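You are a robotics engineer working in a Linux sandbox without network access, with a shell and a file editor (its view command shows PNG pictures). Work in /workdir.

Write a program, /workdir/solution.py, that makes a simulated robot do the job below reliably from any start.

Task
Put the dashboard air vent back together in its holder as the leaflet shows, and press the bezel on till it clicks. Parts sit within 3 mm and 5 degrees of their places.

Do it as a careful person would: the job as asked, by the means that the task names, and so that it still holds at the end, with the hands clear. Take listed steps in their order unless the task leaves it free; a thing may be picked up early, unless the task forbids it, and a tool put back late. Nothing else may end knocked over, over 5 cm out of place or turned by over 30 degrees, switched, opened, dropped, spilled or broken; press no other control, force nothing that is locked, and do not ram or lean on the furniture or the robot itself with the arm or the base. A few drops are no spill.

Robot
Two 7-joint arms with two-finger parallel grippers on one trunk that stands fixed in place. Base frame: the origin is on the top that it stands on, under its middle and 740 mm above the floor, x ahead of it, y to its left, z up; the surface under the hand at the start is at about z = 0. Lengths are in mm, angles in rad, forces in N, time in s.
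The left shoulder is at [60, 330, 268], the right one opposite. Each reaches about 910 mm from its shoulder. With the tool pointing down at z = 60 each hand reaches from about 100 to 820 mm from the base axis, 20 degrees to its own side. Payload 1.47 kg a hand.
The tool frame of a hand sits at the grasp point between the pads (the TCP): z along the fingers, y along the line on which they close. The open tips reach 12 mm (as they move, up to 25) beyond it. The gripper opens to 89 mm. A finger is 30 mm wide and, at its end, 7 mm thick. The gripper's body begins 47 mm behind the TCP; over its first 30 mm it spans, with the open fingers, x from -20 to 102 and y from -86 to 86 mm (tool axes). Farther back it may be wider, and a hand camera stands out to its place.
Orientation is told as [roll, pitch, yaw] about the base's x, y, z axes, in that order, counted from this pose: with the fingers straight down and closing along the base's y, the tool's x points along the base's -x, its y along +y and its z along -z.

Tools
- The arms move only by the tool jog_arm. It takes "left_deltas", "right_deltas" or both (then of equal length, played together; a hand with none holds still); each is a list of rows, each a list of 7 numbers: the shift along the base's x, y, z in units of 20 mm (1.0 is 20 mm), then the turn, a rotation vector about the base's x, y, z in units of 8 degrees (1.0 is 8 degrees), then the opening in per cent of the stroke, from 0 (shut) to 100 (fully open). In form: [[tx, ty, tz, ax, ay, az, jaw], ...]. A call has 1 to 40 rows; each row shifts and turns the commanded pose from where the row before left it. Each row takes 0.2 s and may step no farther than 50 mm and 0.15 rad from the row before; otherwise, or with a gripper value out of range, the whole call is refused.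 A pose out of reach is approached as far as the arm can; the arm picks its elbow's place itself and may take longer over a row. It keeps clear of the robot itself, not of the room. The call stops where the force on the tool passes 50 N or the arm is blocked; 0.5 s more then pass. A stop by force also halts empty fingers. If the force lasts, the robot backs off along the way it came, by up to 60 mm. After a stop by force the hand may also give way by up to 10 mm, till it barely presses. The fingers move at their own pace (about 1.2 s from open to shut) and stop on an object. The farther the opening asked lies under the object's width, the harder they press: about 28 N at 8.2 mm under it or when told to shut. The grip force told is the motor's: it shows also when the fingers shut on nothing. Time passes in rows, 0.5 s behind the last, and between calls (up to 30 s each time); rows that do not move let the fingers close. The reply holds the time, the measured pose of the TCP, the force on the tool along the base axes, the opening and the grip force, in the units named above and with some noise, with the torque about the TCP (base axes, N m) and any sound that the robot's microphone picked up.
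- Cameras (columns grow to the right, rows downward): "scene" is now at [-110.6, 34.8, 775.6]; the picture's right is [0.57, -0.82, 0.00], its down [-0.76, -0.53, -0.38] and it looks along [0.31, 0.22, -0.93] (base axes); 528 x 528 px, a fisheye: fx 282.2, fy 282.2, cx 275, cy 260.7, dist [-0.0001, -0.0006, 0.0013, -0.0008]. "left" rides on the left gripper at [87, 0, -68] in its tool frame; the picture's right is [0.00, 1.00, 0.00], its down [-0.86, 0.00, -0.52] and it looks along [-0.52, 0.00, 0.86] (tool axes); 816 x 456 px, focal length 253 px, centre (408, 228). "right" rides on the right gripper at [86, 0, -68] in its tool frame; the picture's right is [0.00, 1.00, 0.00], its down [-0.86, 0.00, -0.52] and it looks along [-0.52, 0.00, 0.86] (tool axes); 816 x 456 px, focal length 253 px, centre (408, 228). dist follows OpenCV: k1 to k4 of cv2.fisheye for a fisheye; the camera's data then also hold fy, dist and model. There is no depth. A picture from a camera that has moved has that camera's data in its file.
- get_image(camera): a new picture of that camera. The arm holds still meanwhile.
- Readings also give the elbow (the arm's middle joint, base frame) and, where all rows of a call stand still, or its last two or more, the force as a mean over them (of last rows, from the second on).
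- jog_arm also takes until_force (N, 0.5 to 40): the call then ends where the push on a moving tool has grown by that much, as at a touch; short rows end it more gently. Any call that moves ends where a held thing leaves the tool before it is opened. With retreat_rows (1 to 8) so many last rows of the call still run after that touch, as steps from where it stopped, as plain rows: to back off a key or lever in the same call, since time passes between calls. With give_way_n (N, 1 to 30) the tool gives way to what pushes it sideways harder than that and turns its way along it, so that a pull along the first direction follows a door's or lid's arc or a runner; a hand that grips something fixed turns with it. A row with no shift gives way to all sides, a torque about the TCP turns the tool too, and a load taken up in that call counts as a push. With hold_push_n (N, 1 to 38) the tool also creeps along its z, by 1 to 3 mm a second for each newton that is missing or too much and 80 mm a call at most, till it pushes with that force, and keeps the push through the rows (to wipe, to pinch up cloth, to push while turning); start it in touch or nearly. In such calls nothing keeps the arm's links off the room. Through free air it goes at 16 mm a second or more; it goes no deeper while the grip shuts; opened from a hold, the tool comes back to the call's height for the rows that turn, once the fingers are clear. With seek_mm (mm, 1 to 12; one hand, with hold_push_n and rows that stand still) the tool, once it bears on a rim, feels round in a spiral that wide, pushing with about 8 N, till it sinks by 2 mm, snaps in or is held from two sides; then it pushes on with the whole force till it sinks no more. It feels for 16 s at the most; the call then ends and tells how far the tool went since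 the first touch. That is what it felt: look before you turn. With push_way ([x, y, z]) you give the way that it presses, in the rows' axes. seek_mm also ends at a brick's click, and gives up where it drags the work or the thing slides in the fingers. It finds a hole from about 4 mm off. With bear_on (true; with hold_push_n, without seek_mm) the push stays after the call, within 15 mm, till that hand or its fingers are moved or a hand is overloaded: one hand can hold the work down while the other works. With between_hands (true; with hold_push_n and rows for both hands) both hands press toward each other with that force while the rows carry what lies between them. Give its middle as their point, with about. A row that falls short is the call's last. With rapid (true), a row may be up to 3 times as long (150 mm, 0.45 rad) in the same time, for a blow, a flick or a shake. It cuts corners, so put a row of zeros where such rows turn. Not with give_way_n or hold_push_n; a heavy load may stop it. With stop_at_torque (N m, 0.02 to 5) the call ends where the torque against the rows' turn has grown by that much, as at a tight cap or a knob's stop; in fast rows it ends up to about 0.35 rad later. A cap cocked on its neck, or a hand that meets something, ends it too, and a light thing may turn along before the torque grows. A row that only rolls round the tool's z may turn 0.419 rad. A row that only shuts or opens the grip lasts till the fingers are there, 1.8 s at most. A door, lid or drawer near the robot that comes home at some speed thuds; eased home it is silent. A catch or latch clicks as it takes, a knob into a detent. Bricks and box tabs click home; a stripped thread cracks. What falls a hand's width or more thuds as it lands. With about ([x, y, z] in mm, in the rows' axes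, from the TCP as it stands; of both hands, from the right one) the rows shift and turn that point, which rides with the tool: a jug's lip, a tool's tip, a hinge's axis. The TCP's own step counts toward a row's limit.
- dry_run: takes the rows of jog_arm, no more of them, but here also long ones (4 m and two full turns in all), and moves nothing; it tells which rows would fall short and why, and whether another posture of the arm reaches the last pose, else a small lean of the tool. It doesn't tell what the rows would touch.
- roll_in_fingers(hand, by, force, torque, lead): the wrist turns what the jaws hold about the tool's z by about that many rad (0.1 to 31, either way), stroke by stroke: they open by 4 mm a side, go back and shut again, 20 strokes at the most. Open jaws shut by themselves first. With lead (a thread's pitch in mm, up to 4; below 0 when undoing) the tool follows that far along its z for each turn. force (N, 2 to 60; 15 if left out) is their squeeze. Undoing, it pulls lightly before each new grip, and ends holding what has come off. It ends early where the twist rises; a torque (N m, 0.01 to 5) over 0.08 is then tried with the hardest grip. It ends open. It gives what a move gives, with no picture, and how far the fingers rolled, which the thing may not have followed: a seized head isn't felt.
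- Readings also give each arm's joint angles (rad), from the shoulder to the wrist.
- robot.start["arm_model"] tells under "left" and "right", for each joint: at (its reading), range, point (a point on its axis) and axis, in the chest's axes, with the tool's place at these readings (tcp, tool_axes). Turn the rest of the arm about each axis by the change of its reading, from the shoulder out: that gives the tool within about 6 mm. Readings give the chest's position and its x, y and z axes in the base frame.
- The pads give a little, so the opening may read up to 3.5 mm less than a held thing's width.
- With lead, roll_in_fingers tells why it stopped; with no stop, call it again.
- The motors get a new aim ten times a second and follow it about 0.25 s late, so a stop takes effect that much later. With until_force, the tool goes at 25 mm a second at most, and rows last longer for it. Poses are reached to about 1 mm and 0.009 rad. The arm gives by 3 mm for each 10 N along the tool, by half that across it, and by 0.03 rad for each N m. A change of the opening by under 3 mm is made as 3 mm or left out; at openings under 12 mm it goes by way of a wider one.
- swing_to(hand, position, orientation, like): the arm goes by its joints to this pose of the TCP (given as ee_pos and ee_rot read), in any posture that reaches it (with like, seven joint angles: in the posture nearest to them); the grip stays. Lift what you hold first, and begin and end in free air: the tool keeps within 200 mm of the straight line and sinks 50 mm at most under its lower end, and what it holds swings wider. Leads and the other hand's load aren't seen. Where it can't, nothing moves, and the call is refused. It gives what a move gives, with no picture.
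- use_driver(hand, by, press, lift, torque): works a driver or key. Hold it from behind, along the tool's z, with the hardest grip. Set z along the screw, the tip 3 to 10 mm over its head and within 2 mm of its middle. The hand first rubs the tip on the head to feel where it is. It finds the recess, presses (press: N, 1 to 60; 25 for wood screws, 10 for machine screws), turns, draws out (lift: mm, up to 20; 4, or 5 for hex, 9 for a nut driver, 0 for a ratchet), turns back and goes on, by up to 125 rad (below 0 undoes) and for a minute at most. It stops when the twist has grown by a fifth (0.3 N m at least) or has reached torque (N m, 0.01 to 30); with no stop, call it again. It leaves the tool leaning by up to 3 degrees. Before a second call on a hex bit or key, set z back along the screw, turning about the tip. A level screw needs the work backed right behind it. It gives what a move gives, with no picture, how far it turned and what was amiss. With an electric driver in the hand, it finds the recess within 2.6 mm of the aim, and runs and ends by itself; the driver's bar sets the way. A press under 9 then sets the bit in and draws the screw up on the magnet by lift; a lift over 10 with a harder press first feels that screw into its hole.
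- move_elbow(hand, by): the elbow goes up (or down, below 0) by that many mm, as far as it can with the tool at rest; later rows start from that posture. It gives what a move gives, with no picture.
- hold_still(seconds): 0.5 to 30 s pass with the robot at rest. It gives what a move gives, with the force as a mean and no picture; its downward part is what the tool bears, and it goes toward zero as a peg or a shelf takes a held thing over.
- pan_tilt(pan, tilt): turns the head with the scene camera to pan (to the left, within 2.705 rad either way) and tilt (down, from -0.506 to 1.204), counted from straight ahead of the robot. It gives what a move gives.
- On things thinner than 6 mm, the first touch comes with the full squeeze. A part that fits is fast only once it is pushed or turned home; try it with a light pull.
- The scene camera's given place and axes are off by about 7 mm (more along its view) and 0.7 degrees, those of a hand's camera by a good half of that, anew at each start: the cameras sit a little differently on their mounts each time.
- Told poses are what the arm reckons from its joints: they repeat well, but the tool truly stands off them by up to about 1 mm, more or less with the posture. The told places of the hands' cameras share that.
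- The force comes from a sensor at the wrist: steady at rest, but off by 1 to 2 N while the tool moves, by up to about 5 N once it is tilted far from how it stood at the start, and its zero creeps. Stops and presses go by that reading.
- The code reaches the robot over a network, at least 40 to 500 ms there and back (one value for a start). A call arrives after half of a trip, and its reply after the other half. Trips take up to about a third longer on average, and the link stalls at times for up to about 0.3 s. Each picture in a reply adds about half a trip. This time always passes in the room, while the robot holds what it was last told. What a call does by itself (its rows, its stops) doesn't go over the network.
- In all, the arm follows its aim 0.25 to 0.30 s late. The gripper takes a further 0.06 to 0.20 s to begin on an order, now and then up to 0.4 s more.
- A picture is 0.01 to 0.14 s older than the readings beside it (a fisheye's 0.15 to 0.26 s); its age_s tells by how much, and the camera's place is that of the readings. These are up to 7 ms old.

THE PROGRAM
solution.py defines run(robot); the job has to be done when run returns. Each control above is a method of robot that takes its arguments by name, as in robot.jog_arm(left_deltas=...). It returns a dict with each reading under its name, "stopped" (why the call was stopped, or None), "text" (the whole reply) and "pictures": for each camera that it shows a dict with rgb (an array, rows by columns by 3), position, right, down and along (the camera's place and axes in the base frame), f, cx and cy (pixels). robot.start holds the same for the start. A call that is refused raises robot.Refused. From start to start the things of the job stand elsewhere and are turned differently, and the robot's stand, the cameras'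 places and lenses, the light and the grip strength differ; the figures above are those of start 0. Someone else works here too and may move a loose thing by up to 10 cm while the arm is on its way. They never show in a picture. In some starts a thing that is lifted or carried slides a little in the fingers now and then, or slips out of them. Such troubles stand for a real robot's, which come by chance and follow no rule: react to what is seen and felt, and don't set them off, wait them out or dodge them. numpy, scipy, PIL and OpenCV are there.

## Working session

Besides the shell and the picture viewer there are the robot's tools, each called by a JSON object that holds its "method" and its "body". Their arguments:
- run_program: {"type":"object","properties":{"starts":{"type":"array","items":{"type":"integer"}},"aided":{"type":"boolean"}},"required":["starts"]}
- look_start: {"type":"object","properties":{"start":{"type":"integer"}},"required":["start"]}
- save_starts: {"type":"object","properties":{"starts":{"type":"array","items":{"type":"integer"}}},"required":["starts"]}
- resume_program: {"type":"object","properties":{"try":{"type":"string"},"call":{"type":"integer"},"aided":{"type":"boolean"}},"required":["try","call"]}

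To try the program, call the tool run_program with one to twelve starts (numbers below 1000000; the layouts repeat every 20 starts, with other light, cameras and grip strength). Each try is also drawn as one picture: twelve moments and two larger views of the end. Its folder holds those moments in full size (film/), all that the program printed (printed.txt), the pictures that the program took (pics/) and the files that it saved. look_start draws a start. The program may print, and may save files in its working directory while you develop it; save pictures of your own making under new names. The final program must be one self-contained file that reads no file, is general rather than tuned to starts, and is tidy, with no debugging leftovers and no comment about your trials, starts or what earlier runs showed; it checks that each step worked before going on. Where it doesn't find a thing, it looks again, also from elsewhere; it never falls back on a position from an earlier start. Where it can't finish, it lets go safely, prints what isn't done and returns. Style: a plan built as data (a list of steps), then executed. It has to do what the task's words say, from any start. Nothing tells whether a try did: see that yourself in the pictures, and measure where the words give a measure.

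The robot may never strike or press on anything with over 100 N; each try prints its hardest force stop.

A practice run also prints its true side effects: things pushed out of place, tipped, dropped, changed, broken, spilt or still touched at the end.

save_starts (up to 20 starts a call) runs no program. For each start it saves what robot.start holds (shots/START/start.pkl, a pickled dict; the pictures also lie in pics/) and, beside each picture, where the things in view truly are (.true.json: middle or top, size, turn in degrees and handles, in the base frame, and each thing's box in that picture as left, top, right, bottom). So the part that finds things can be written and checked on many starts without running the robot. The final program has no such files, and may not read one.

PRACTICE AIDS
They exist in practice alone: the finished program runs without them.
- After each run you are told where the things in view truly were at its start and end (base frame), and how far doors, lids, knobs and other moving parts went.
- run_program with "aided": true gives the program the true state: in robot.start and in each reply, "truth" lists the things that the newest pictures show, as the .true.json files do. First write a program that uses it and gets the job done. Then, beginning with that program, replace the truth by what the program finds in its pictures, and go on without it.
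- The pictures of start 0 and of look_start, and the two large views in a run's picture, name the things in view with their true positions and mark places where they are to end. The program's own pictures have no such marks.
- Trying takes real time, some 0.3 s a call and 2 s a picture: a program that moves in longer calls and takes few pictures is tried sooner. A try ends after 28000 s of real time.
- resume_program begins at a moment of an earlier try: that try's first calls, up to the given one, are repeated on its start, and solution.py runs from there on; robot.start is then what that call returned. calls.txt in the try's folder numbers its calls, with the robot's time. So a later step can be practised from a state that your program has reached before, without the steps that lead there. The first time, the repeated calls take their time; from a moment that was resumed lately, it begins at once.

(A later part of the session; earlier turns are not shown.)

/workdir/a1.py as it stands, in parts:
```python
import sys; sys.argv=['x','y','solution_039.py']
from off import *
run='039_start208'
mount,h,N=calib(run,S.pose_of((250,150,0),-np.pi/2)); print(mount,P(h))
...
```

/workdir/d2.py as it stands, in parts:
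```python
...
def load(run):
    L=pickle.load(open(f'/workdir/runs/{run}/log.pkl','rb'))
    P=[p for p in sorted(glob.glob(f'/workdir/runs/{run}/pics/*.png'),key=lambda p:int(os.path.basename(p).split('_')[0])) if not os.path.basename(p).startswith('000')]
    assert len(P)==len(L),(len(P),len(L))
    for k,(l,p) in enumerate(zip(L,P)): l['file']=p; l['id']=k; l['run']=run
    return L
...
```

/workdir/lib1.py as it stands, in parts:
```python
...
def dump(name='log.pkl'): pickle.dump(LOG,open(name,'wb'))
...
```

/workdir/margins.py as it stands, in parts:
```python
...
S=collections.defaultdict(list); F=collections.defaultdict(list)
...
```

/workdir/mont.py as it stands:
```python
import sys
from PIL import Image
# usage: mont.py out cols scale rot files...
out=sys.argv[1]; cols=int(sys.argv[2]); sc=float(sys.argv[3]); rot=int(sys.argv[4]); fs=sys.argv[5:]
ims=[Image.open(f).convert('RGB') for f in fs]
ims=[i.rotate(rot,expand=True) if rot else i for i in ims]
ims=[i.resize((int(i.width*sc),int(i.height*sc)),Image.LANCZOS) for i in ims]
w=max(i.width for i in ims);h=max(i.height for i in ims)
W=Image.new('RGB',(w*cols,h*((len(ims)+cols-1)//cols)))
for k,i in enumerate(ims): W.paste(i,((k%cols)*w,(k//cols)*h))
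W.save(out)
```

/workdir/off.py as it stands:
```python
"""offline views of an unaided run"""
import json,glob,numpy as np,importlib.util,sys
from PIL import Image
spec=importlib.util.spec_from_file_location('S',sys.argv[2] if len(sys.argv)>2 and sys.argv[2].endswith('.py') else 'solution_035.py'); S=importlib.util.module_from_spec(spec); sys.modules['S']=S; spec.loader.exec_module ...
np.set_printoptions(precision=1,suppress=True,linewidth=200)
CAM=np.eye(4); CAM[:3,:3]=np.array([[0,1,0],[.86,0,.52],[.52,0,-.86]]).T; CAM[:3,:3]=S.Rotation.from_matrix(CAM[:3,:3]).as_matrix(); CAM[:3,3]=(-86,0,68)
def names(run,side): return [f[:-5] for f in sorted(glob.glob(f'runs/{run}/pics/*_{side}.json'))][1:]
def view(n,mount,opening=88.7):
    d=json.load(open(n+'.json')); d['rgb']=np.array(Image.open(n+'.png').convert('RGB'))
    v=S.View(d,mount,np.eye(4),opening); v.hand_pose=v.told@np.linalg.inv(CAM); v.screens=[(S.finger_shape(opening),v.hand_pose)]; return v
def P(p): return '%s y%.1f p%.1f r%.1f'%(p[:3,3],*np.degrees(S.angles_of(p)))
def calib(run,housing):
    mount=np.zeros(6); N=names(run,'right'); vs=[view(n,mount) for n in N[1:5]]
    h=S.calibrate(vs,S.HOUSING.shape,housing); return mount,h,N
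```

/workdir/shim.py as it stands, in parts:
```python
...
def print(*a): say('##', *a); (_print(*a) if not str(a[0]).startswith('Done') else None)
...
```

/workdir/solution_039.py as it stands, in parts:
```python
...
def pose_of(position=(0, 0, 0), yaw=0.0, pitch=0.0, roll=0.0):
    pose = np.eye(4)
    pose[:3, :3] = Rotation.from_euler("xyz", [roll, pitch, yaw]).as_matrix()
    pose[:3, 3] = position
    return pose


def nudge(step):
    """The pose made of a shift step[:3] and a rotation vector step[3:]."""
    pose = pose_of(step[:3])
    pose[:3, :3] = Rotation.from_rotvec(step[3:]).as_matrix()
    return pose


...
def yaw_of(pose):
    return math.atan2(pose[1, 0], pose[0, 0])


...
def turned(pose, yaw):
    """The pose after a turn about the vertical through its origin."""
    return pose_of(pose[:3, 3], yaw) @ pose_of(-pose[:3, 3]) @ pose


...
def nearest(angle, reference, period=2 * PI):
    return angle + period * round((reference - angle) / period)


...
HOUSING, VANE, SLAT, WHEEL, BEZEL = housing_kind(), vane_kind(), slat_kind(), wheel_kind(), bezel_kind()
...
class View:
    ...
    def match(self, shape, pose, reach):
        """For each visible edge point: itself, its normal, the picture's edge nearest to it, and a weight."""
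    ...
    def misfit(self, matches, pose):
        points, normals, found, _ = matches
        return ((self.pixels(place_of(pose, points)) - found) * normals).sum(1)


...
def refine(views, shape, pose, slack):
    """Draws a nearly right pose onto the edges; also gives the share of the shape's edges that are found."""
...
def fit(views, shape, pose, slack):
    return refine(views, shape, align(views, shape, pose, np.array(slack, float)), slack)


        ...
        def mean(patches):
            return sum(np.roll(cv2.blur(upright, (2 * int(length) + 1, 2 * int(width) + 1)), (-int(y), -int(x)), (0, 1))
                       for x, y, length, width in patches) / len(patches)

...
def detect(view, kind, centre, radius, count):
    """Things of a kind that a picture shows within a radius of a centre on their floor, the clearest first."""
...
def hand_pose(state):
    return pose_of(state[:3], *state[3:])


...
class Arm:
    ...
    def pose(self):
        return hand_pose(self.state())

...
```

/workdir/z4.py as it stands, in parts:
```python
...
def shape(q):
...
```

```bash
cd /workdir; cat > a2.py <<'E'
"""collect views of the bezel (tray, housing) and of the housing from whole runs"""
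import sys; sys.argv=['x','y','solution_039.py']
from off import *
import os,pickle
out=[]
for d in sorted(glob.glob('runs/03[4579]_*')):
    run=d[5:]
    if run=='039_start206': continue
    try:
        N=names(run,'right')
        v0=view(N[0],np.zeros(6)); c=v0.hand_pose[:2,3]
        s=S.detect(v0,S.HOUSING,(*c,0),260,2)[0]
        mount,h,N=calib(run,S.pose_of((*s.pose[:2,3],0),S.yaw_of(s.pose)))
        vs=[view(n,mount) for n in N[-7:]]
        b=S.detect(vs[1],S.BEZEL,(*vs[2].hand_pose[:2,3],4),60,2)[0].pose
        if abs(S.nearest(S.yaw_of(b),-np.pi/2)+np.pi/2)>np.pi/2: b=S.turned(b,np.pi)
        on=h@S.pose_of((0,0,85))
        if run=='039_start208': on=S.turned(on,np.pi)
        on,su=S.fit(vs[5:],S.BEZEL.shape,on,(4,4,2,0,0,0.05))
        print(run,P(h),'|',P(b),'|',P(on),'%.2f'%su,flush=True)
        out.append(dict(run=run,mount=mount,housing=h,first=s.pose,bezel=b,on=on,N=N))
    except Exception as e: print(run,'ERR',repr(e))
pickle.dump(out,open('dir.pkl','wb'))
E
timeout 570 python3 a2.py
```

```text
034_start21 [250.4 149.7   0. ] y-90.2 p0.0 r0.0 | [ 302.2 -108.8   11. ] y-86.8 p0.0 r0.0 | [249.9 149.4  84.5] y-90.0 p0.0 r0.0 0.50
034_start23 [250.5 150.    0. ] y-90.2 p0.0 r0.0 | [ 301.4 -120.8   11. ] y-89.5 p0.0 r0.0 | [251.  150.6  85.5] y-90.2 p0.0 r0.0 0.64
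034_start24 [250.6 149.6   0. ] y-90.1 p0.0 r0.0 | [ 302.  -110.4   11. ] y-90.2 p0.0 r0.0 | [250.9 150.6  85.2] y-90.1 p0.0 r0.0 0.71
034_start26 [249.9 149.7   0. ] y-90.3 p0.0 r0.0 | [ 299.7 -110.2   11. ] y-89.7 p0.0 r0.0 | [248.8 150.3  85.2] y-90.2 p0.0 r0.0 0.66
034_start28 [250.2 149.7   0. ] y-90.0 p0.0 r0.0 | [ 294.7 -120.2   11. ] y-102.6 p0.0 r0.0 | [251.  151.   85.1] y-90.3 p0.0 r0.0 0.71
034_start29 [250.3 149.8   0. ] y-90.0 p0.0 r0.0 | [ 294.1 -126.3   11. ] y-80.3 p0.0 r0.0 | [249.3 148.3  84.7] y-90.3 p0.0 r0.0 0.65
034_start35 [250.6 249.8   0. ] y-90.2 p0.0 r0.0 | [301.7 -10.2  11. ] y-90.3 p0.0 r0.0 | [250.3 250.5  85.1] y-90.1 p0.0 r0.0 0.73
034_start37 [250.  150.3   0. ] y-90.0 p0.0 r0.0 | [ 301.9 -109.5   11. ] y-90.0 p0.0 r0.0 | [249.6 150.7  85.1] y-90.6 p0.0 r0.0 0.58
035_start100 [249.8 150.2   0. ] y-90.0 p0.0 r0.0 | [ 301.2 -109.9   11. ] y-89.8 p0.0 r0.0 | [249.1 150.7  85.1] y-90.1 p0.0 r0.0 0.54
035_start103 [249.4 150.6   0. ] y-90.3 p0.0 r0.0 | [ 300.8 -120.4   11. ] y-89.6 p0.0 r0.0 | [249.6 151.3  85. ] y-90.3 p0.0 r0.0 0.75
035_start105 [250.6 149.7   0. ] y-90.2 p0.0 r0.0 | [ 301.8 -111.2   11. ] y-89.4 p0.0 r0.0 | [251.2 150.7  85.2] y-90.0 p0.0 r0.0 0.73
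035_start107 [249.9 149.5   0. ] y-90.0 p0.0 r0.0 | [ 301.3 -110.1   11. ] y-90.0 p0.0 r0.0 | [250.6 149.7  85.4] y-90.3 p0.0 r0.0 0.64
035_start110 [249.6 149.9   0. ] y-89.8 p0.0 r0.0 | [ 300.1 -113.    11. ] y-76.8 p0.0 r0.0 | [248.9 149.4  84.6] y-90.3 p0.0 r0.0 0.58
035_start111 [250.  150.2   0. ] y-90.3 p0.0 r0.0 | [ 301.8 -107.1   11. ] y-90.0 p0.0 r0.0 | [249.7 150.5  84.6] y-89.9 p0.0 r0.0 0.72
035_start112 [250.  149.4   0. ] y-90.0 p0.0 r0.0 | [ 300.5 -110.8   11. ] y-90.0 p0.0 r0.0 | [250.3 149.4  84.9] y-90.4 p0.0 r0.0 0.67
035_start116 [199.8 249.9   0. ] y-90.1 p0.0 r0.0 | [257.2  -4.2  11. ] y-67.0 p0.0 r0.0 | [201.3 249.9  85.8] y-90.2 p0.0 r0.0 0.62
035_start117 [249.2 149.2   0. ] y-90.2 p0.0 r0.0 | [ 300.5 -110.1   11. ] y-90.0 p0.0 r0.0 | [249.7 149.3  85.1] y-89.7 p0.0 r0.0 0.67
035_start119 [199.9 250.2   0. ] y-89.8 p0.0 r0.0 | [219.4   7.7  11. ] y-89.6 p0.0 r0.0 | [199.2 251.7  85.3] y-89.6 p0.0 r0.0 0.70
037_start42 [249.8 149.7   0. ] y-90.1 p0.0 r0.0 | [ 301.7 -110.6   11. ] y-90.2 p0.0 r0.0 | [249.1 150.3  85. ] y-90.2 p0.0 r0.0 0.67
037_start44 [250.1 149.6   0. ] y-90.3 p0.0 r0.0 | [ 300.8 -110.6   11. ] y-90.3 p0.0 r0.0 | [249.5 150.1  85.1] y-90.6 p0.0 r0.0 0.70
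037_start46 [249.4 150.    0. ] y-89.8 p0.0 r0.0 | [ 300.8 -109.9   11. ] y-89.8 p0.0 r0.0 | [250.  150.1  85.6] y-89.6 p0.0 r0.0 0.72
037_start48 [250.1 149.8   0. ] y-90.0 p0.0 r0.0 | [ 293.4 -120.6   11. ] y-102.7 p0.0 r0.0 | [248.6 150.3  85. ] y-90.4 p0.0 r0.0 0.57
037_start49 [250.2 150.1   0. ] y-90.1 p0.0 r0.0 | [ 293.9 -126.1   11. ] y-80.7 p0.0 r0.0 | [250.1 150.   85.1] y-90.5 p0.0 r0.0 0.65
037_start53 [250.3 149.8   0. ] y-89.7 p0.0 r0.0 | [ 301.8 -110.1   11. ] y-89.8 p0.0 r0.0 | [250.7 150.8  84.8] y-89.6 p0.0 r0.0 0.65
037_start54 [249.5 149.7   0. ] y-90.0 p0.0 r0.0 | [ 301.2 -110.1   11. ] y-90.0 p0.0 r0.0 | [250.3 150.   85.1] y-90.0 p0.0 r0.0 0.69
037_start55 [250.2 250.    0. ] y-90.0 p0.0 r0.0 | [301.7 -10.   11. ] y-89.9 p0.0 r0.0 | [250.1 251.1  85. ] y-89.8 p0.0 r0.0 0.72
037_start56 [199.5 248.9   0. ] y-90.3 p0.0 r0.0 | [255.6  -5.1  11. ] y-67.1 p0.0 r0.0 | [200.4 248.6  85.1] y-90.2 p0.0 r0.0 0.78
037_start57 [250.8 149.5   0. ] y-90.1 p0.0 r0.0 | [ 301.3 -109.9   11. ] y-90.0 p0.0 r0.0 | [250.3 150.6  85.3] y-90.2 p0.0 r0.0 0.68
037_start58 [250.  149.6   0. ] y-90.2 p0.0 r0.0 | [ 300.5 -109.4   11. ] y-90.3 p0.0 r0.0 | [249.1 150.3  85.2] y-90.6 p0.0 r0.0 0.71
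037_start59 [200.4 249.7   0. ] y-90.2 p0.0 r0.0 | [250.7 -10.4  11. ] y-90.2 p0.0 r0.0 | [201.2 250.1  85. ] y-90.3 p0.0 r0.0 0.74
039_start200 ERR ValueError('matmul: Input operand 0 does not have enough dimensions (has 0, gufunc core with signature (n?,k),(k,m?)->(n?,m?) requires 1)')
039_start202 [250.1 150.2   0. ] y-90.1 p0.0 r0.0 | [ 301.4 -109.8   11. ] y-90.1 p0.0 r0.0 | [251.3 149.3  85.3] y-90.1 p0.0 r0.0 0.75
039_start203 [250.  149.7   0. ] y-90.0 p0.0 r0.0 | [ 301.1 -121.4   11. ] y-89.4 p0.0 r0.0 | [250.8 150.6  85.3] y-89.6 p0.0 r0.0 0.68
039_start208 [249.3 149.2   0. ] y-90.1 p0.0 r0.0 | [ 292.3 -120.5   11. ] y-102.7 p0.0 r0.0 | [250.  147.9  85.5] y90.1 p0.0 r0.0 0.73
039_start209 [249.7 150.    0. ] y-89.9 p0.0 r0.0 | [ 293.1 -125.9   11. ] y-80.4 p0.0 r0.0 | [250.1 151.   85.2] y-90.2 p0.0 r0.0 0.71
039_start213 [250.2 150.1   0. ] y-90.1 p0.0 r0.0 | [ 301.5 -110.2   11. ] y-90.2 p0.0 r0.0 | [249.5 150.4  85. ] y-90.1 p0.0 r0.0 0.73
039_start214 [250.6 150.2   0. ] y-90.0 p0.0 r0.0 | [ 302.1 -109.7   11. ] y-90.1 p0.0 r0.0 | [251.  149.7  84.4] y-90.2 p0.0 r0.0 0.72
039_start216 [200.3 249.    0. ] y-89.8 p0.0 r0.0 | [257.2  -4.4  11. ] y-66.7 p0.0 r0.0 | [200.2 247.7  85.2] y-90.0 p0.0 r0.0 0.78
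039_start217 [249.6 150.    0. ] y-90.1 p0.0 r0.0 | [ 271.3 -103.6   11. ] y-89.5 p0.0 r0.0 | [250.4 150.5  85.1] y-89.9 p0.0 r0.0 0.77
039_start218 [249.8 150.4   0. ] y-90.0 p0.0 r0.0 | [ 300.9 -109.9   11. ] y-89.8 p0.0 r0.0 | [250.4 151.2  85. ] y-89.8 p0.0 r0.0 0.74
039_start219 [199.8 249.6   0. ] y-89.8 p0.0 r0.0 | [251.5 -10.   11. ] y-89.8 p0.0 r0.0 | [198.9 250.7  85.4] y-89.7 p0.0 r0.0 0.71
```

```bash
cd /workdir; head -30 runs/039_start200/calls.txt | tr '\n' ';'; echo; cat > a3.py <<'E'
import sys; sys.argv=['x','y','solution_039.py']
from off import *
import pickle
D=pickle.load(open('dir.pkl','rb'))
def marks(shape):
    """edge points that are not on the shape after half a turn"""
    from scipy.spatial import cKDTree
    return cKDTree(shape.points*[-1,-1,1])
def score(views,shape,pose,tree):
    hits=[]
    for v in views:
        m=v.match(shape,pose,1.5)
        if not len(m[0]): continue
        own=tree.query(m[0])[0]>2
        hits.append(((np.abs(v.misfit(m,pose))<0.8)*m[3])[own])
    h=np.concatenate(hits); return h.mean(),len(h)
TB,TH=marks(S.BEZEL.shape),marks(S.HOUSING.shape)
R=[]
for d in D:
    vs=[view(n,d['mount']) for n in d['N'][-7:]]
    row=[]
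    for V,p in (([vs[0]],d['bezel']),([vs[1]],d['bezel']),([vs[2]],d['bezel']),(vs[1:3],d['bezel']),([vs[5]],d['on']),([vs[6]],d['on']),(vs[5:],d['on'])):
        p,_=S.fit(V,S.BEZEL.shape,p,(4,4,2,0,0,0.05))
        a,b=score(V,S.BEZEL.shape,p,TB),score(V,S.BEZEL.shape,S.turned(p,np.pi),TB)
        row.append((a[0],b[0]))
    v0=view(d['N'][0],np.zeros(6)); cs=[view(n,d['mount']) for n in d['N'][1:5]]
    for V,p in (([v0],d['first']),(cs,d['housing'])):
        a,b=score(V,S.HOUSING.shape,p,TH),score(V,S.HOUSING.shape,S.turned(p,np.pi),TH)
        row.append((a[0],b[0]))
    full=S.refine([v0],S.HOUSING.shape,d['first'],S.HOUSING.rests[0].slack)[1],S.refine([v0],S.HOUSING.shape,S.turned(d['first'],np.pi),S.HOUSING.rests[0].slack)[1]
    row.append(full)
    R.append(row); print(d['run'].ljust(13),' '.join('%.2f/%.2f'%r for r in row),flush=True)
R=np.array(R); np.set_printoptions(precision=2); print('min margin',(R[...,0]-R[...,1]).min(0)); print('mean',(R[...,0]-R[...,1]).mean(0)); print('sd',(R[...,0]-R[...,1]).std(0))
E
timeout 570 python3 a3.py
```

```text
1 1.6 s jog_arm;2 7.0 s swing_to;3 8.3 s jog_arm;4 9.7 s swing_to;5 11.9 s jog_arm;6 12.0 s get_image;7 13.1 s dry_run;8 16.2 s jog_arm;9 16.2 s get_image;10 16.3 s dry_run;11 17.4 s jog_arm;12 17.5 s get_image;13 17.6 s dry_run;14 20.5 s jog_arm;15 20.6 s get_image;16 20.6 s dry_run;17 23.6 s jog_arm;18 23.6 s get_image;19 30.5 s jog_arm;20 31.9 s swing_to;21 31.9 s dry_run;22 33.8 s jog_arm;23 33.8 s get_image;24 39.4 s jog_arm;25 39.4 s get_image;26 42.0 s jog_arm;27 42.0 s get_image;28 44.1 s dry_run;29 45.4 s jog_arm;30 48.8 s jog_arm;
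034_start21   0.55/0.02 0.35/0.03 0.43/0.05 0.35/0.03 0.04/0.03 0.21/0.09 0.16/0.09 0.31/0.12 0.39/0.11 0.59/0.45
034_start23   0.64/0.03 0.37/0.02 0.46/0.04 0.40/0.03 0.23/0.08 0.33/0.09 0.30/0.08 0.51/0.12 0.49/0.10 0.75/0.48
034_start24   0.69/0.05 0.33/0.02 0.49/0.05 0.42/0.04 0.37/0.38 0.37/0.07 0.32/0.07 0.55/0.13 0.55/0.10 0.81/0.51
034_start26   0.62/0.04 0.34/0.02 0.48/0.07 0.40/0.04 0.15/0.04 0.41/0.05 0.28/0.08 0.43/0.14 0.46/0.11 0.70/0.49
034_start28   0.61/0.01 0.37/0.01 0.48/0.07 0.42/0.04 0.27/0.09 0.39/0.10 0.36/0.08 0.52/0.11 0.53/0.10 0.73/0.44
034_start29   0.62/0.01 0.27/0.01 0.42/0.02 0.35/0.02 0.20/0.23 0.39/0.04 0.31/0.03 0.44/0.09 0.45/0.07 0.70/0.46
034_start35   0.70/0.05 0.45/0.03 0.40/0.09 0.42/0.04 0.42/0.38 0.27/0.13 0.37/0.10 0.57/0.10 0.59/0.07 0.81/0.45
034_start37   0.63/0.01 0.35/0.04 0.41/0.07 0.37/0.05 0.12/0.02 0.20/0.06 0.17/0.06 0.43/0.14 0.46/0.10 0.70/0.49
035_start100  0.41/0.03 0.33/0.03 0.35/0.06 0.28/0.03 0.11/0.03 0.17/0.05 0.17/0.04 0.33/0.12 0.41/0.09 0.54/0.38
035_start103  0.66/0.05 0.39/0.06 0.49/0.04 0.41/0.05 0.44/0.03 0.26/0.14 0.24/0.09 0.62/0.11 0.58/0.11 0.82/0.49
035_start105  0.68/0.03 0.34/0.00 0.51/0.08 0.41/0.05 0.35/0.04 0.37/0.10 0.34/0.07 0.62/0.12 0.59/0.08 0.81/0.47
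035_start107  0.59/0.03 0.28/0.01 0.26/0.08 0.26/0.03 0.08/0.03 0.25/0.05 0.21/0.04 0.35/0.10 0.41/0.07 0.59/0.41
035_start110  0.32/0.02 0.32/0.05 0.51/0.07 0.41/0.06 0.11/0.19 0.23/0.10 0.18/0.19 0.40/0.15 0.44/0.11 0.67/0.51
035_start111  0.74/0.06 0.42/0.06 0.60/0.08 0.52/0.06 0.45/0.06 0.31/0.14 0.39/0.09 0.58/0.13 0.57/0.12 0.82/0.53
035_start112  0.60/0.03 0.36/0.03 0.53/0.04 0.44/0.02 0.20/0.22 0.24/0.05 0.21/0.02 0.51/0.10 0.50/0.06 0.78/0.46
035_start116  0.63/0.08 0.34/0.01 0.36/0.05 0.31/0.04 0.48/0.10 0.37/0.10 0.25/0.07 0.48/0.16 0.48/0.09 0.83/0.52
035_start117  0.69/0.03 0.37/0.01 0.59/0.04 0.47/0.02 0.26/0.03 0.24/0.09 0.27/0.08 0.50/0.10 0.51/0.08 0.76/0.47
035_start119  0.61/0.05 0.41/0.03 0.40/0.08 0.37/0.01 0.53/0.28 0.21/0.09 0.33/0.22 0.51/0.18 0.52/0.13 0.83/0.51
037_start42   0.61/0.02 0.36/0.01 0.35/0.03 0.34/0.03 0.17/0.03 0.22/0.05 0.18/0.05 0.40/0.10 0.45/0.06 0.64/0.45
037_start44   0.71/0.04 0.43/0.02 0.53/0.07 0.44/0.05 0.30/0.05 0.42/0.07 0.29/0.07 0.53/0.10 0.51/0.08 0.78/0.47
037_start46   0.67/0.03 0.36/0.03 0.40/0.05 0.38/0.03 0.38/0.43 0.43/0.06 0.34/0.26 0.55/0.12 0.55/0.07 0.78/0.48
037_start48   0.67/0.04 0.42/0.06 0.58/0.08 0.51/0.07 0.39/0.44 0.48/0.12 0.26/0.21 0.60/0.12 0.59/0.11 0.81/0.49
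037_start49   0.63/0.05 0.36/0.02 0.51/0.03 0.44/0.02 0.13/0.03 0.19/0.02 0.22/0.01 0.46/0.12 0.48/0.09 0.67/0.47
037_start53   0.63/0.05 0.36/0.03 0.39/0.03 0.39/0.03 0.22/0.06 0.27/0.07 0.19/0.08 0.52/0.10 0.50/0.07 0.75/0.47
037_start54   0.58/0.04 0.27/0.02 0.49/0.08 0.34/0.05 0.19/0.07 0.32/0.10 0.26/0.09 0.48/0.13 0.49/0.11 0.73/0.51
037_start55   0.68/0.05 0.39/0.01 0.45/0.05 0.42/0.05 0.32/0.05 0.43/0.12 0.27/0.08 0.54/0.11 0.53/0.09 0.75/0.42
037_start56   0.65/0.11 0.37/0.05 0.56/0.09 0.38/0.05 0.48/0.44 0.30/0.11 0.42/0.29 0.57/0.17 0.56/0.14 0.87/0.54
037_start57   0.60/0.03 0.35/0.03 0.46/0.06 0.37/0.05 0.26/0.45 0.27/0.08 0.30/0.25 0.54/0.12 0.53/0.08 0.79/0.49
037_start58   0.62/0.03 0.30/0.05 0.50/0.05 0.41/0.04 0.36/0.07 0.32/0.06 0.35/0.06 0.54/0.09 0.53/0.08 0.79/0.47
037_start59   0.66/0.04 0.38/0.03 0.39/0.06 0.38/0.06 0.64/0.46 0.39/0.04 0.40/0.26 0.63/0.16 0.60/0.14 0.92/0.57
039_start202  0.63/0.04 0.42/0.03 0.38/0.09 0.42/0.05 0.42/0.14 0.38/0.11 0.37/0.09 0.58/0.14 0.56/0.11 0.80/0.51
039_start203  0.63/0.06 0.35/0.07 0.55/0.05 0.43/0.08 0.31/0.08 0.29/0.11 0.29/0.11 0.50/0.15 0.50/0.11 0.73/0.50
039_start208  0.67/0.01 0.35/0.04 0.48/0.10 0.43/0.06 0.54/0.14 0.38/0.14 0.41/0.20 0.61/0.11 0.57/0.08 0.80/0.47
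039_start209  0.65/0.06 0.39/0.03 0.57/0.10 0.45/0.08 0.37/0.10 0.41/0.13 0.34/0.07 0.58/0.13 0.57/0.12 0.79/0.51
039_start213  0.62/0.04 0.36/0.03 0.53/0.07 0.46/0.04 0.38/0.04 0.40/0.04 0.35/0.02 0.58/0.11 0.55/0.08 0.83/0.50
039_start214  0.65/0.05 0.38/0.02 0.44/0.04 0.43/0.05 0.24/0.05 0.36/0.09 0.33/0.19 0.54/0.12 0.53/0.09 0.77/0.49
039_start216  0.71/0.11 0.45/0.05 0.54/0.04 0.47/0.05 0.55/0.47 0.21/0.12 0.39/0.30 0.58/0.17 0.59/0.15 0.87/0.55
039_start217  0.62/0.08 0.45/0.02 0.40/0.07 0.44/0.05 0.44/0.02 0.46/0.07 0.35/0.05 0.61/0.12 0.60/0.07 0.82/0.49
039_start218  0.67/0.04 0.38/0.04 0.51/0.08 0.43/0.04 0.42/0.43 0.39/0.11 0.43/0.08 0.57/0.12 0.57/0.11 0.79/0.47
039_start219  0.60/0.04 0.38/0.03 0.29/0.06 0.34/0.04 0.60/0.47 0.25/0.09 0.44/0.25 0.53/0.15 0.56/0.12 0.77/0.49
min margin [ 0.31  0.25  0.18  0.23 -0.19  0.08 -0.02  0.19  0.28  0.14]
mean [0.59 0.34 0.4  0.36 0.15 0.23 0.19 0.39 0.43 0.28]
sd [0.07 0.04 0.08 0.05 0.15 0.09 0.08 0.08 0.06 0.06]
```

```bash
cd /workdir; cat > a4.py <<'E'
import sys; sys.argv=['x','y','solution_039.py']
from off import *
for run in ('039_start200','035_start100','035_start107','034_start21'):
    N=names(run,'right'); v0=view(N[0],np.zeros(6)); c=v0.hand_pose[:2,3]
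    ss=S.detect(v0,S.HOUSING,(*c,0),260,2); print(run,[(P(s.pose),round(s.support,2)) for s in ss])
    h=S.pose_of((250,150,0),-np.pi/2)
    for side in ('right','left'):
      NN=names(run,side); NN=NN[1:5] if side=='right' else NN[:4]
      for n in NN:
        v=view(n,np.zeros(6))
        own,s1=S.fit([v],S.HOUSING.shape,h,(12,12,10,0,0,0.03)); own,s2=S.fit([v],S.HOUSING.shape,own,(3,3,3,.02,.02,.02)); print('  ',n[-12:],P(own),'%.2f %.2f'%(s1,s2))
E
python3 a4.py; cat margins.py; python3 mont.py pics/m200.png 2 0.9 0 $(ls runs/039_start200/pics/*_right.png | sed -n 2,7p)
```

```text
039_start200 [('[258.7 144.7  -8.7] y-90.1 p0.0 r0.0', 0.78)]
   cs/011_right [245.1 141.6  -7.2] y-90.2 p-0.4 r-0.7 0.80 0.82
   cs/015_right [245.8 141.7  -7.1] y-90.3 p-0.3 r-0.5 0.84 0.87
   cs/018_right [242.7 154.2  -7.2] y-90.3 p0.6 r-0.1 0.81 0.83
   cs/022_right [255.  157.5  -7.1] y-90.4 p0.1 r0.6 0.83 0.87
   ics/101_left [251.3 156.7   1. ] y-90.2 p0.2 r0.5 0.81 0.82
   ics/104_left [250.8 156.2   0.7] y-90.2 p-0.0 r0.1 0.86 0.86
   ics/108_left [254.  149.1   0.9] y-90.1 p-0.0 r0.1 0.81 0.80
   ics/111_left [246.9 146.2   0.9] y-90.2 p0.1 r-0.0 0.88 0.87
035_start100 [('[251.  152.3  -3.1] y-89.9 p0.0 r0.0', 0.54)]
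   cs/011_right [251.3 147.7  -2.7] y-89.7 p-0.7 r-0.2 0.74 0.75
   cs/014_right [251.  148.5  -2.6] y-89.8 p-0.4 r-0.2 0.80 0.80
   cs/018_right [251.4 148.6  -2. ] y-89.8 p-0.3 r-0.1 0.69 0.70
   cs/022_right [248.4 148.6  -1.6] y-89.9 p0.1 r-0.2 0.72 0.72
   ics/108_left [251.8 151.7   0.3] y-90.3 p0.3 r0.3 0.83 0.85
   ics/111_left [251.5 150.9   0.4] y-90.3 p0.2 r0.2 0.87 0.88
   ics/115_left [251.8 145.4   0.7] y-90.3 p-0.2 r0.4 0.78 0.79
   ics/118_left [246.  145.7   0.5] y-90.2 p-0.5 r-0.1 0.87 0.87
035_start107 [('[253.9 149.5  -2. ] y-90.0 p0.0 r0.0', 0.59)]
   cs/011_right [249.5 145.8  -2.1] y-90.1 p-0.8 r-0.2 0.77 0.79
   cs/014_right [249.4 145.7  -1.5] y-90.1 p-0.6 r0.1 0.70 0.75
   cs/018_right [246.5 149.9  -1. ] y-90.2 p0.0 r-0.6 0.71 0.74
   cs/021_right [250.2 152.7  -1.1] y-90.2 p0.5 r-0.1 0.74 0.78
   ics/100_left [248.6 147.7  -8.8] y-89.9 p-0.1 r-0.0 0.84 0.84
   ics/103_left [248.4 148.9  -8. ] y-89.9 p0.1 r-0.0 0.87 0.86
   ics/107_left [249.6 153.5  -7.7] y-90.0 p0.1 r0.2 0.86 0.85
   ics/110_left [253.7 152.6  -7.9] y-89.9 p-0.0 r0.1 0.87 0.87
034_start21 [('[246.6 153.1   0.9] y-90.0 p0.0 r0.0', 0.59)]
   cs/011_right [252.6 153.6   1.1] y-90.1 p-0.0 r0.0 0.81 0.81
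   cs/015_right [252.9 154.    2. ] y-90.0 p0.1 r0.2 0.70 0.71
   cs/019_right [254.6 147.6   2.4] y-90.1 p0.0 r0.1 0.70 0.71
   cs/022_right [248.3 145.7   2.3] y-90.0 p0.1 r0.1 0.75 0.76
   ics/104_left [255.4 148.    2.9] y-89.5 p0.1 r0.8 0.77 0.78
   ics/107_left [253.9 147.3   2.8] y-89.5 p0.0 r0.2 0.84 0.84
   ics/110_left [251.7 147.4   3.3] y-89.6 p0.1 r0.6 0.71 0.75
   ics/114_left [251.4 149.    3.6] y-89.4 p-0.2 r0.4 0.83 0.84
"""supports of true sightings, by stage and kind"""
import sys,re,glob,collections,numpy as np
S=collections.defaultdict(list); F=collections.defaultdict(list)
for f in sorted(sum((glob.glob('runs/%s*/out.txt'%a) for a in sys.argv[1:]),[])):
    for l in open(f):
        m=re.search(r'(examine|fit pick|fit see_held|fit see_housing) \[.*?\] (vane|slat|thumb wheel|bezel|housing)(?: moved \[.*?\])? \[(.*?)\] y\S+ p\S+ r\S+ s(\S+) \| true \[(.*?)\] y\S+ t(\S+)',l)
        if not m: continue
        p=np.array(m[3].split(),float); t=np.array(m[5].split(','),float)
        ok=np.linalg.norm((p-t)[:2])<6 and (abs(p[2]-t[2])<8 or m[2]=='housing')
        key=(m[1],m[2],'high' if p[2]>35 else 'low')
        (S if ok else F)[key].append(float(m[4]))
for k in sorted(S): 
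    v=np.sort(S[k]); print(k,len(v),'lowest',v[:6],'median',np.median(v),'| false',len(F[k]),np.sort(F[k])[::-1][:5])
```

View /workdir/pics/m200.png

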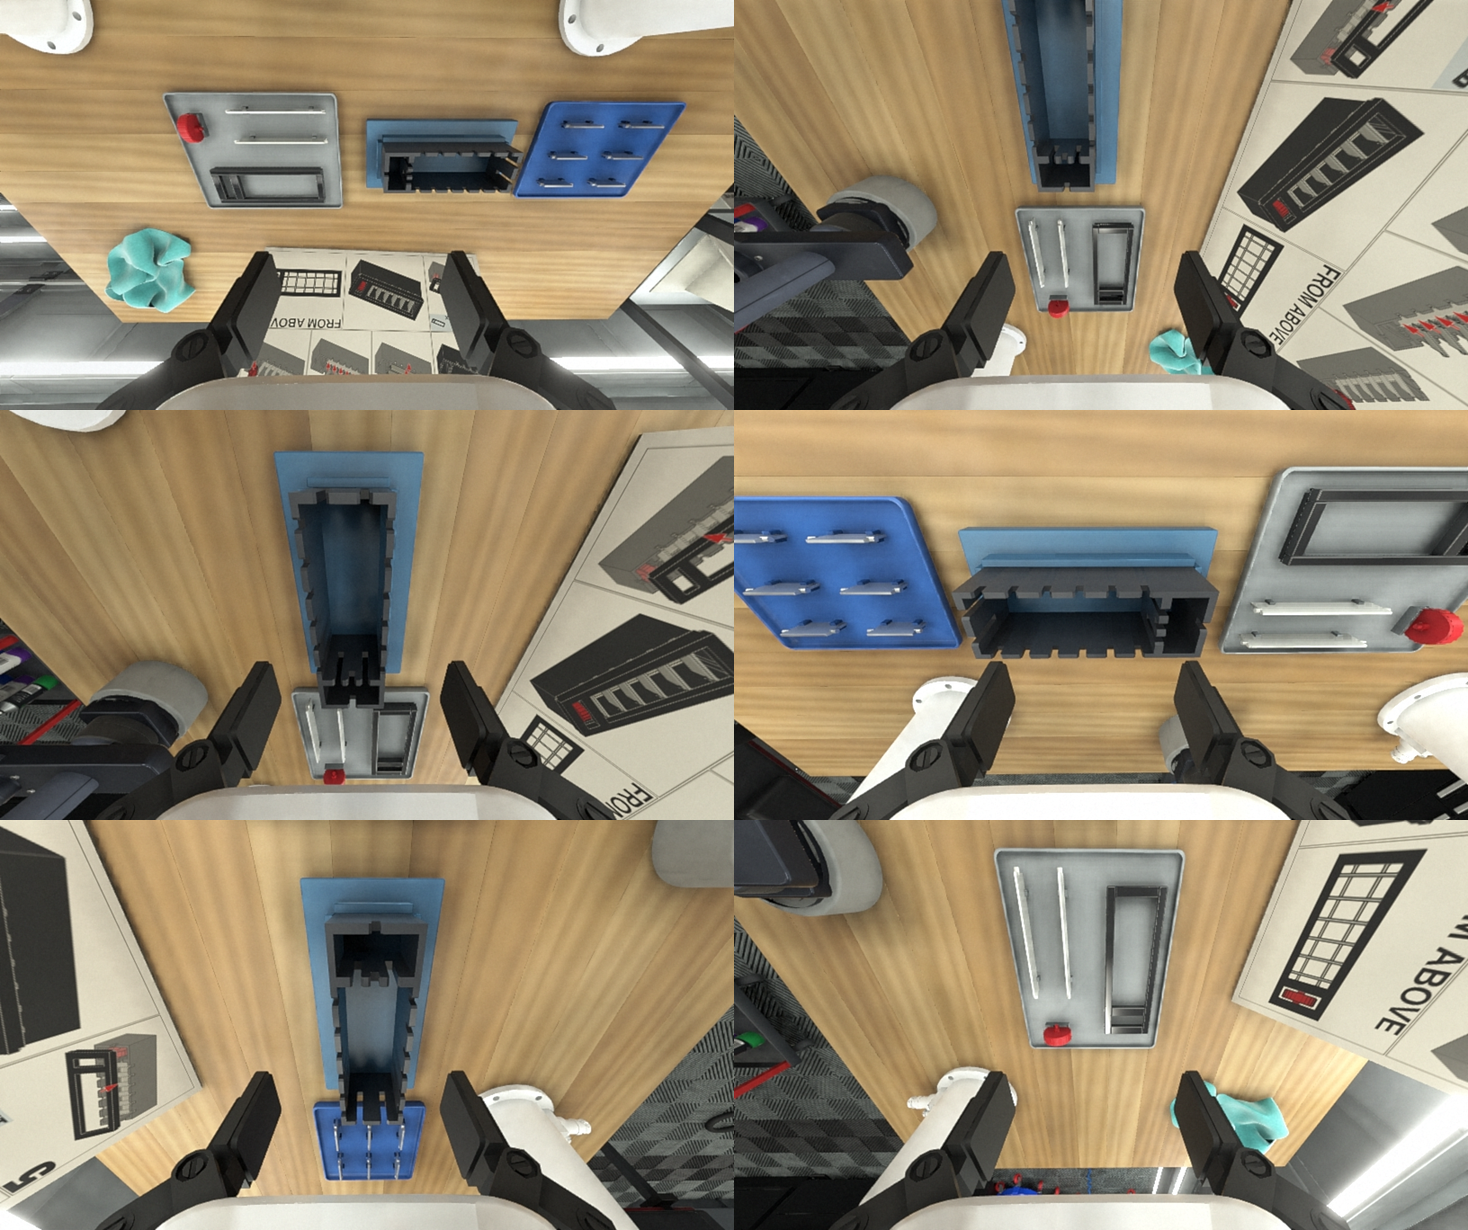

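```bash
cd /workdir; cat > a5.py <<'E'
import sys; sys.argv=['x','y','solution_039.py']
from off import *
import pickle,time
D=pickle.load(open('dir.pkl','rb'))
M=np.array([d['mount'] for d in D])*[1,1,1,57,57,57]; np.set_printoptions(precision=2); print('sd',M.std(0),'max',np.abs(M).max(0))
rng=np.random.default_rng(1); res={}
for d in D[::2]:
    err=rng.normal(size=6)*[6,6,7,.01,.01,.01]
    def v(n):
        w=view(n,np.zeros(6)); w.told=w.told@S.nudge(d['mount'])@S.nudge(err); return w
    v0=v(d['N'][0]); ss=S.detect(v0,S.HOUSING,(*v0.hand_pose[:2,3],0),260,2)
    first=S.pose_of((*ss[0].pose[:2,3],0),S.yaw_of(ss[0].pose)); line='%s err %s first s%.2f %s'%(d['run'].ljust(13),err[:3].round(0),ss[0].support,P(first))
    for slack in ((12,12,10,0,0,.03),(22,22,14,0,0,.03),(26,26,16,0,0,.03)):
        sup=[]
        for n in d['N'][1:5]:
            w=v(n); own,_=S.fit([w],S.HOUSING.shape,first,slack); own,s=S.fit([w],S.HOUSING.shape,own,(3,3,3,.02,.02,.02)); sup.append(s)
        res.setdefault(slack,[]).append(min(sup)); line+=' | %.2f'%min(sup)
    print(line,flush=True)
for k,r in res.items(): print(k,(np.array(r)>0.6).mean())
E
timeout 570 python3 a5.py
```

```text
sd [2.38 2.15 4.99 0.23 0.25 0.2 ] max [ 5.06  6.38 14.25  0.47  0.47  0.58]
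034_start21   err [2. 5. 2.] first s0.56 [259.13 155.21   0.  ] y-90.4 p0.0 r0.0 | 0.71 | 0.70 | 0.70
034_start24   err [-3.  3.  3.] first s0.80 [254.57 146.34   0.  ] y-90.4 p0.0 r0.0 | 0.86 | 0.86 | 0.86
034_start28   err [-4. -1. -3.] first s0.77 [246.32 145.85   0.  ] y-89.8 p0.0 r0.0 | 0.83 | 0.83 | 0.83
034_start35   err [-5. -2.  0.] first s0.74 [249.47 247.08   0.  ] y-90.7 p0.0 r0.0 | 0.88 | 0.88 | 0.88
035_start100  err [-16. -11.  -1.] first s0.54 [240.46 135.09   0.  ] y-90.1 p0.0 r0.0 | 0.35 | 0.42 | 0.43
035_start105  err [13. -7. -3.] first s0.80 [238.78 164.47   0.  ] y-90.4 p0.0 r0.0 | 0.20 | 0.44 | 0.88
035_start110  err [ -3. -10.   1.] first s0.69 [241.71 143.93   0.  ] y-89.6 p0.0 r0.0 | 0.76 | 0.76 | 0.76
035_start112  err [-0. -6. -1.] first s0.78 [244.25 148.54   0.  ] y-89.6 p0.0 r0.0 | 0.83 | 0.83 | 0.82
035_start117  err [4. 5. 2.] first s0.76 [256.08 154.52   0.  ] y-89.7 p0.0 r0.0 | 0.83 | 0.83 | 0.83
037_start42   err [ 5. -6.  6.] first s0.66 [248.63 151.77   0.  ] y-90.0 p0.0 r0.0 | 0.75 | 0.75 | 0.74
037_start46   err [ 0.  2. -7.] first s0.73 [249.23 151.14   0.  ] y-89.5 p0.0 r0.0 | 0.83 | 0.83 | 0.83
037_start49   err [  1.   5. -12.] first s0.69 [246.86 155.48   0.  ] y-89.7 p0.0 r0.0 | 0.78 | 0.78 | 0.78
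037_start54   err [-5.  5.  2.] first s0.74 [251.85 144.04   0.  ] y-89.0 p0.0 r0.0 | 0.80 | 0.80 | 0.80
037_start56   err [-1. -3.  5.] first s0.81 [199.63 244.22   0.  ] y-89.9 p0.0 r0.0 | 0.85 | 0.85 | 0.85
037_start58   err [ 5.  4. -4.] first s0.79 [251.67 156.46   0.  ] y-90.4 p0.0 r0.0 | 0.86 | 0.86 | 0.86
039_start202  err [ 5.  2. -1.] first s0.80 [249.31 157.81   0.  ] y-88.7 p0.0 r0.0 | 0.85 | 0.85 | 0.84
039_start208  err [ -1.   0. -10.] first s0.82 [245.07 146.62   0.  ] y-90.5 p0.0 r0.0 | 0.84 | 0.84 | 0.84
039_start213  err [-1.  4.  9.] first s0.82 [256.98 146.44   0.  ] y-89.3 p0.0 r0.0 | 0.83 | 0.83 | 0.83
039_start216  err [11. -1. -5.] first s0.88 [197.66 260.44   0.  ] y-90.2 p0.0 r0.0 | 0.53 | 0.83 | 0.83
039_start218  err [ 0.  0. -5.] first s0.80 [246.93 148.64   0.  ] y-90.6 p0.0 r0.0 | 0.87 | 0.87 | 0.87
(12, 12, 10, 0, 0, 0.03) 0.85
(22, 22, 14, 0, 0, 0.03) 0.9
(26, 26, 16, 0, 0, 0.03) 0.95
```

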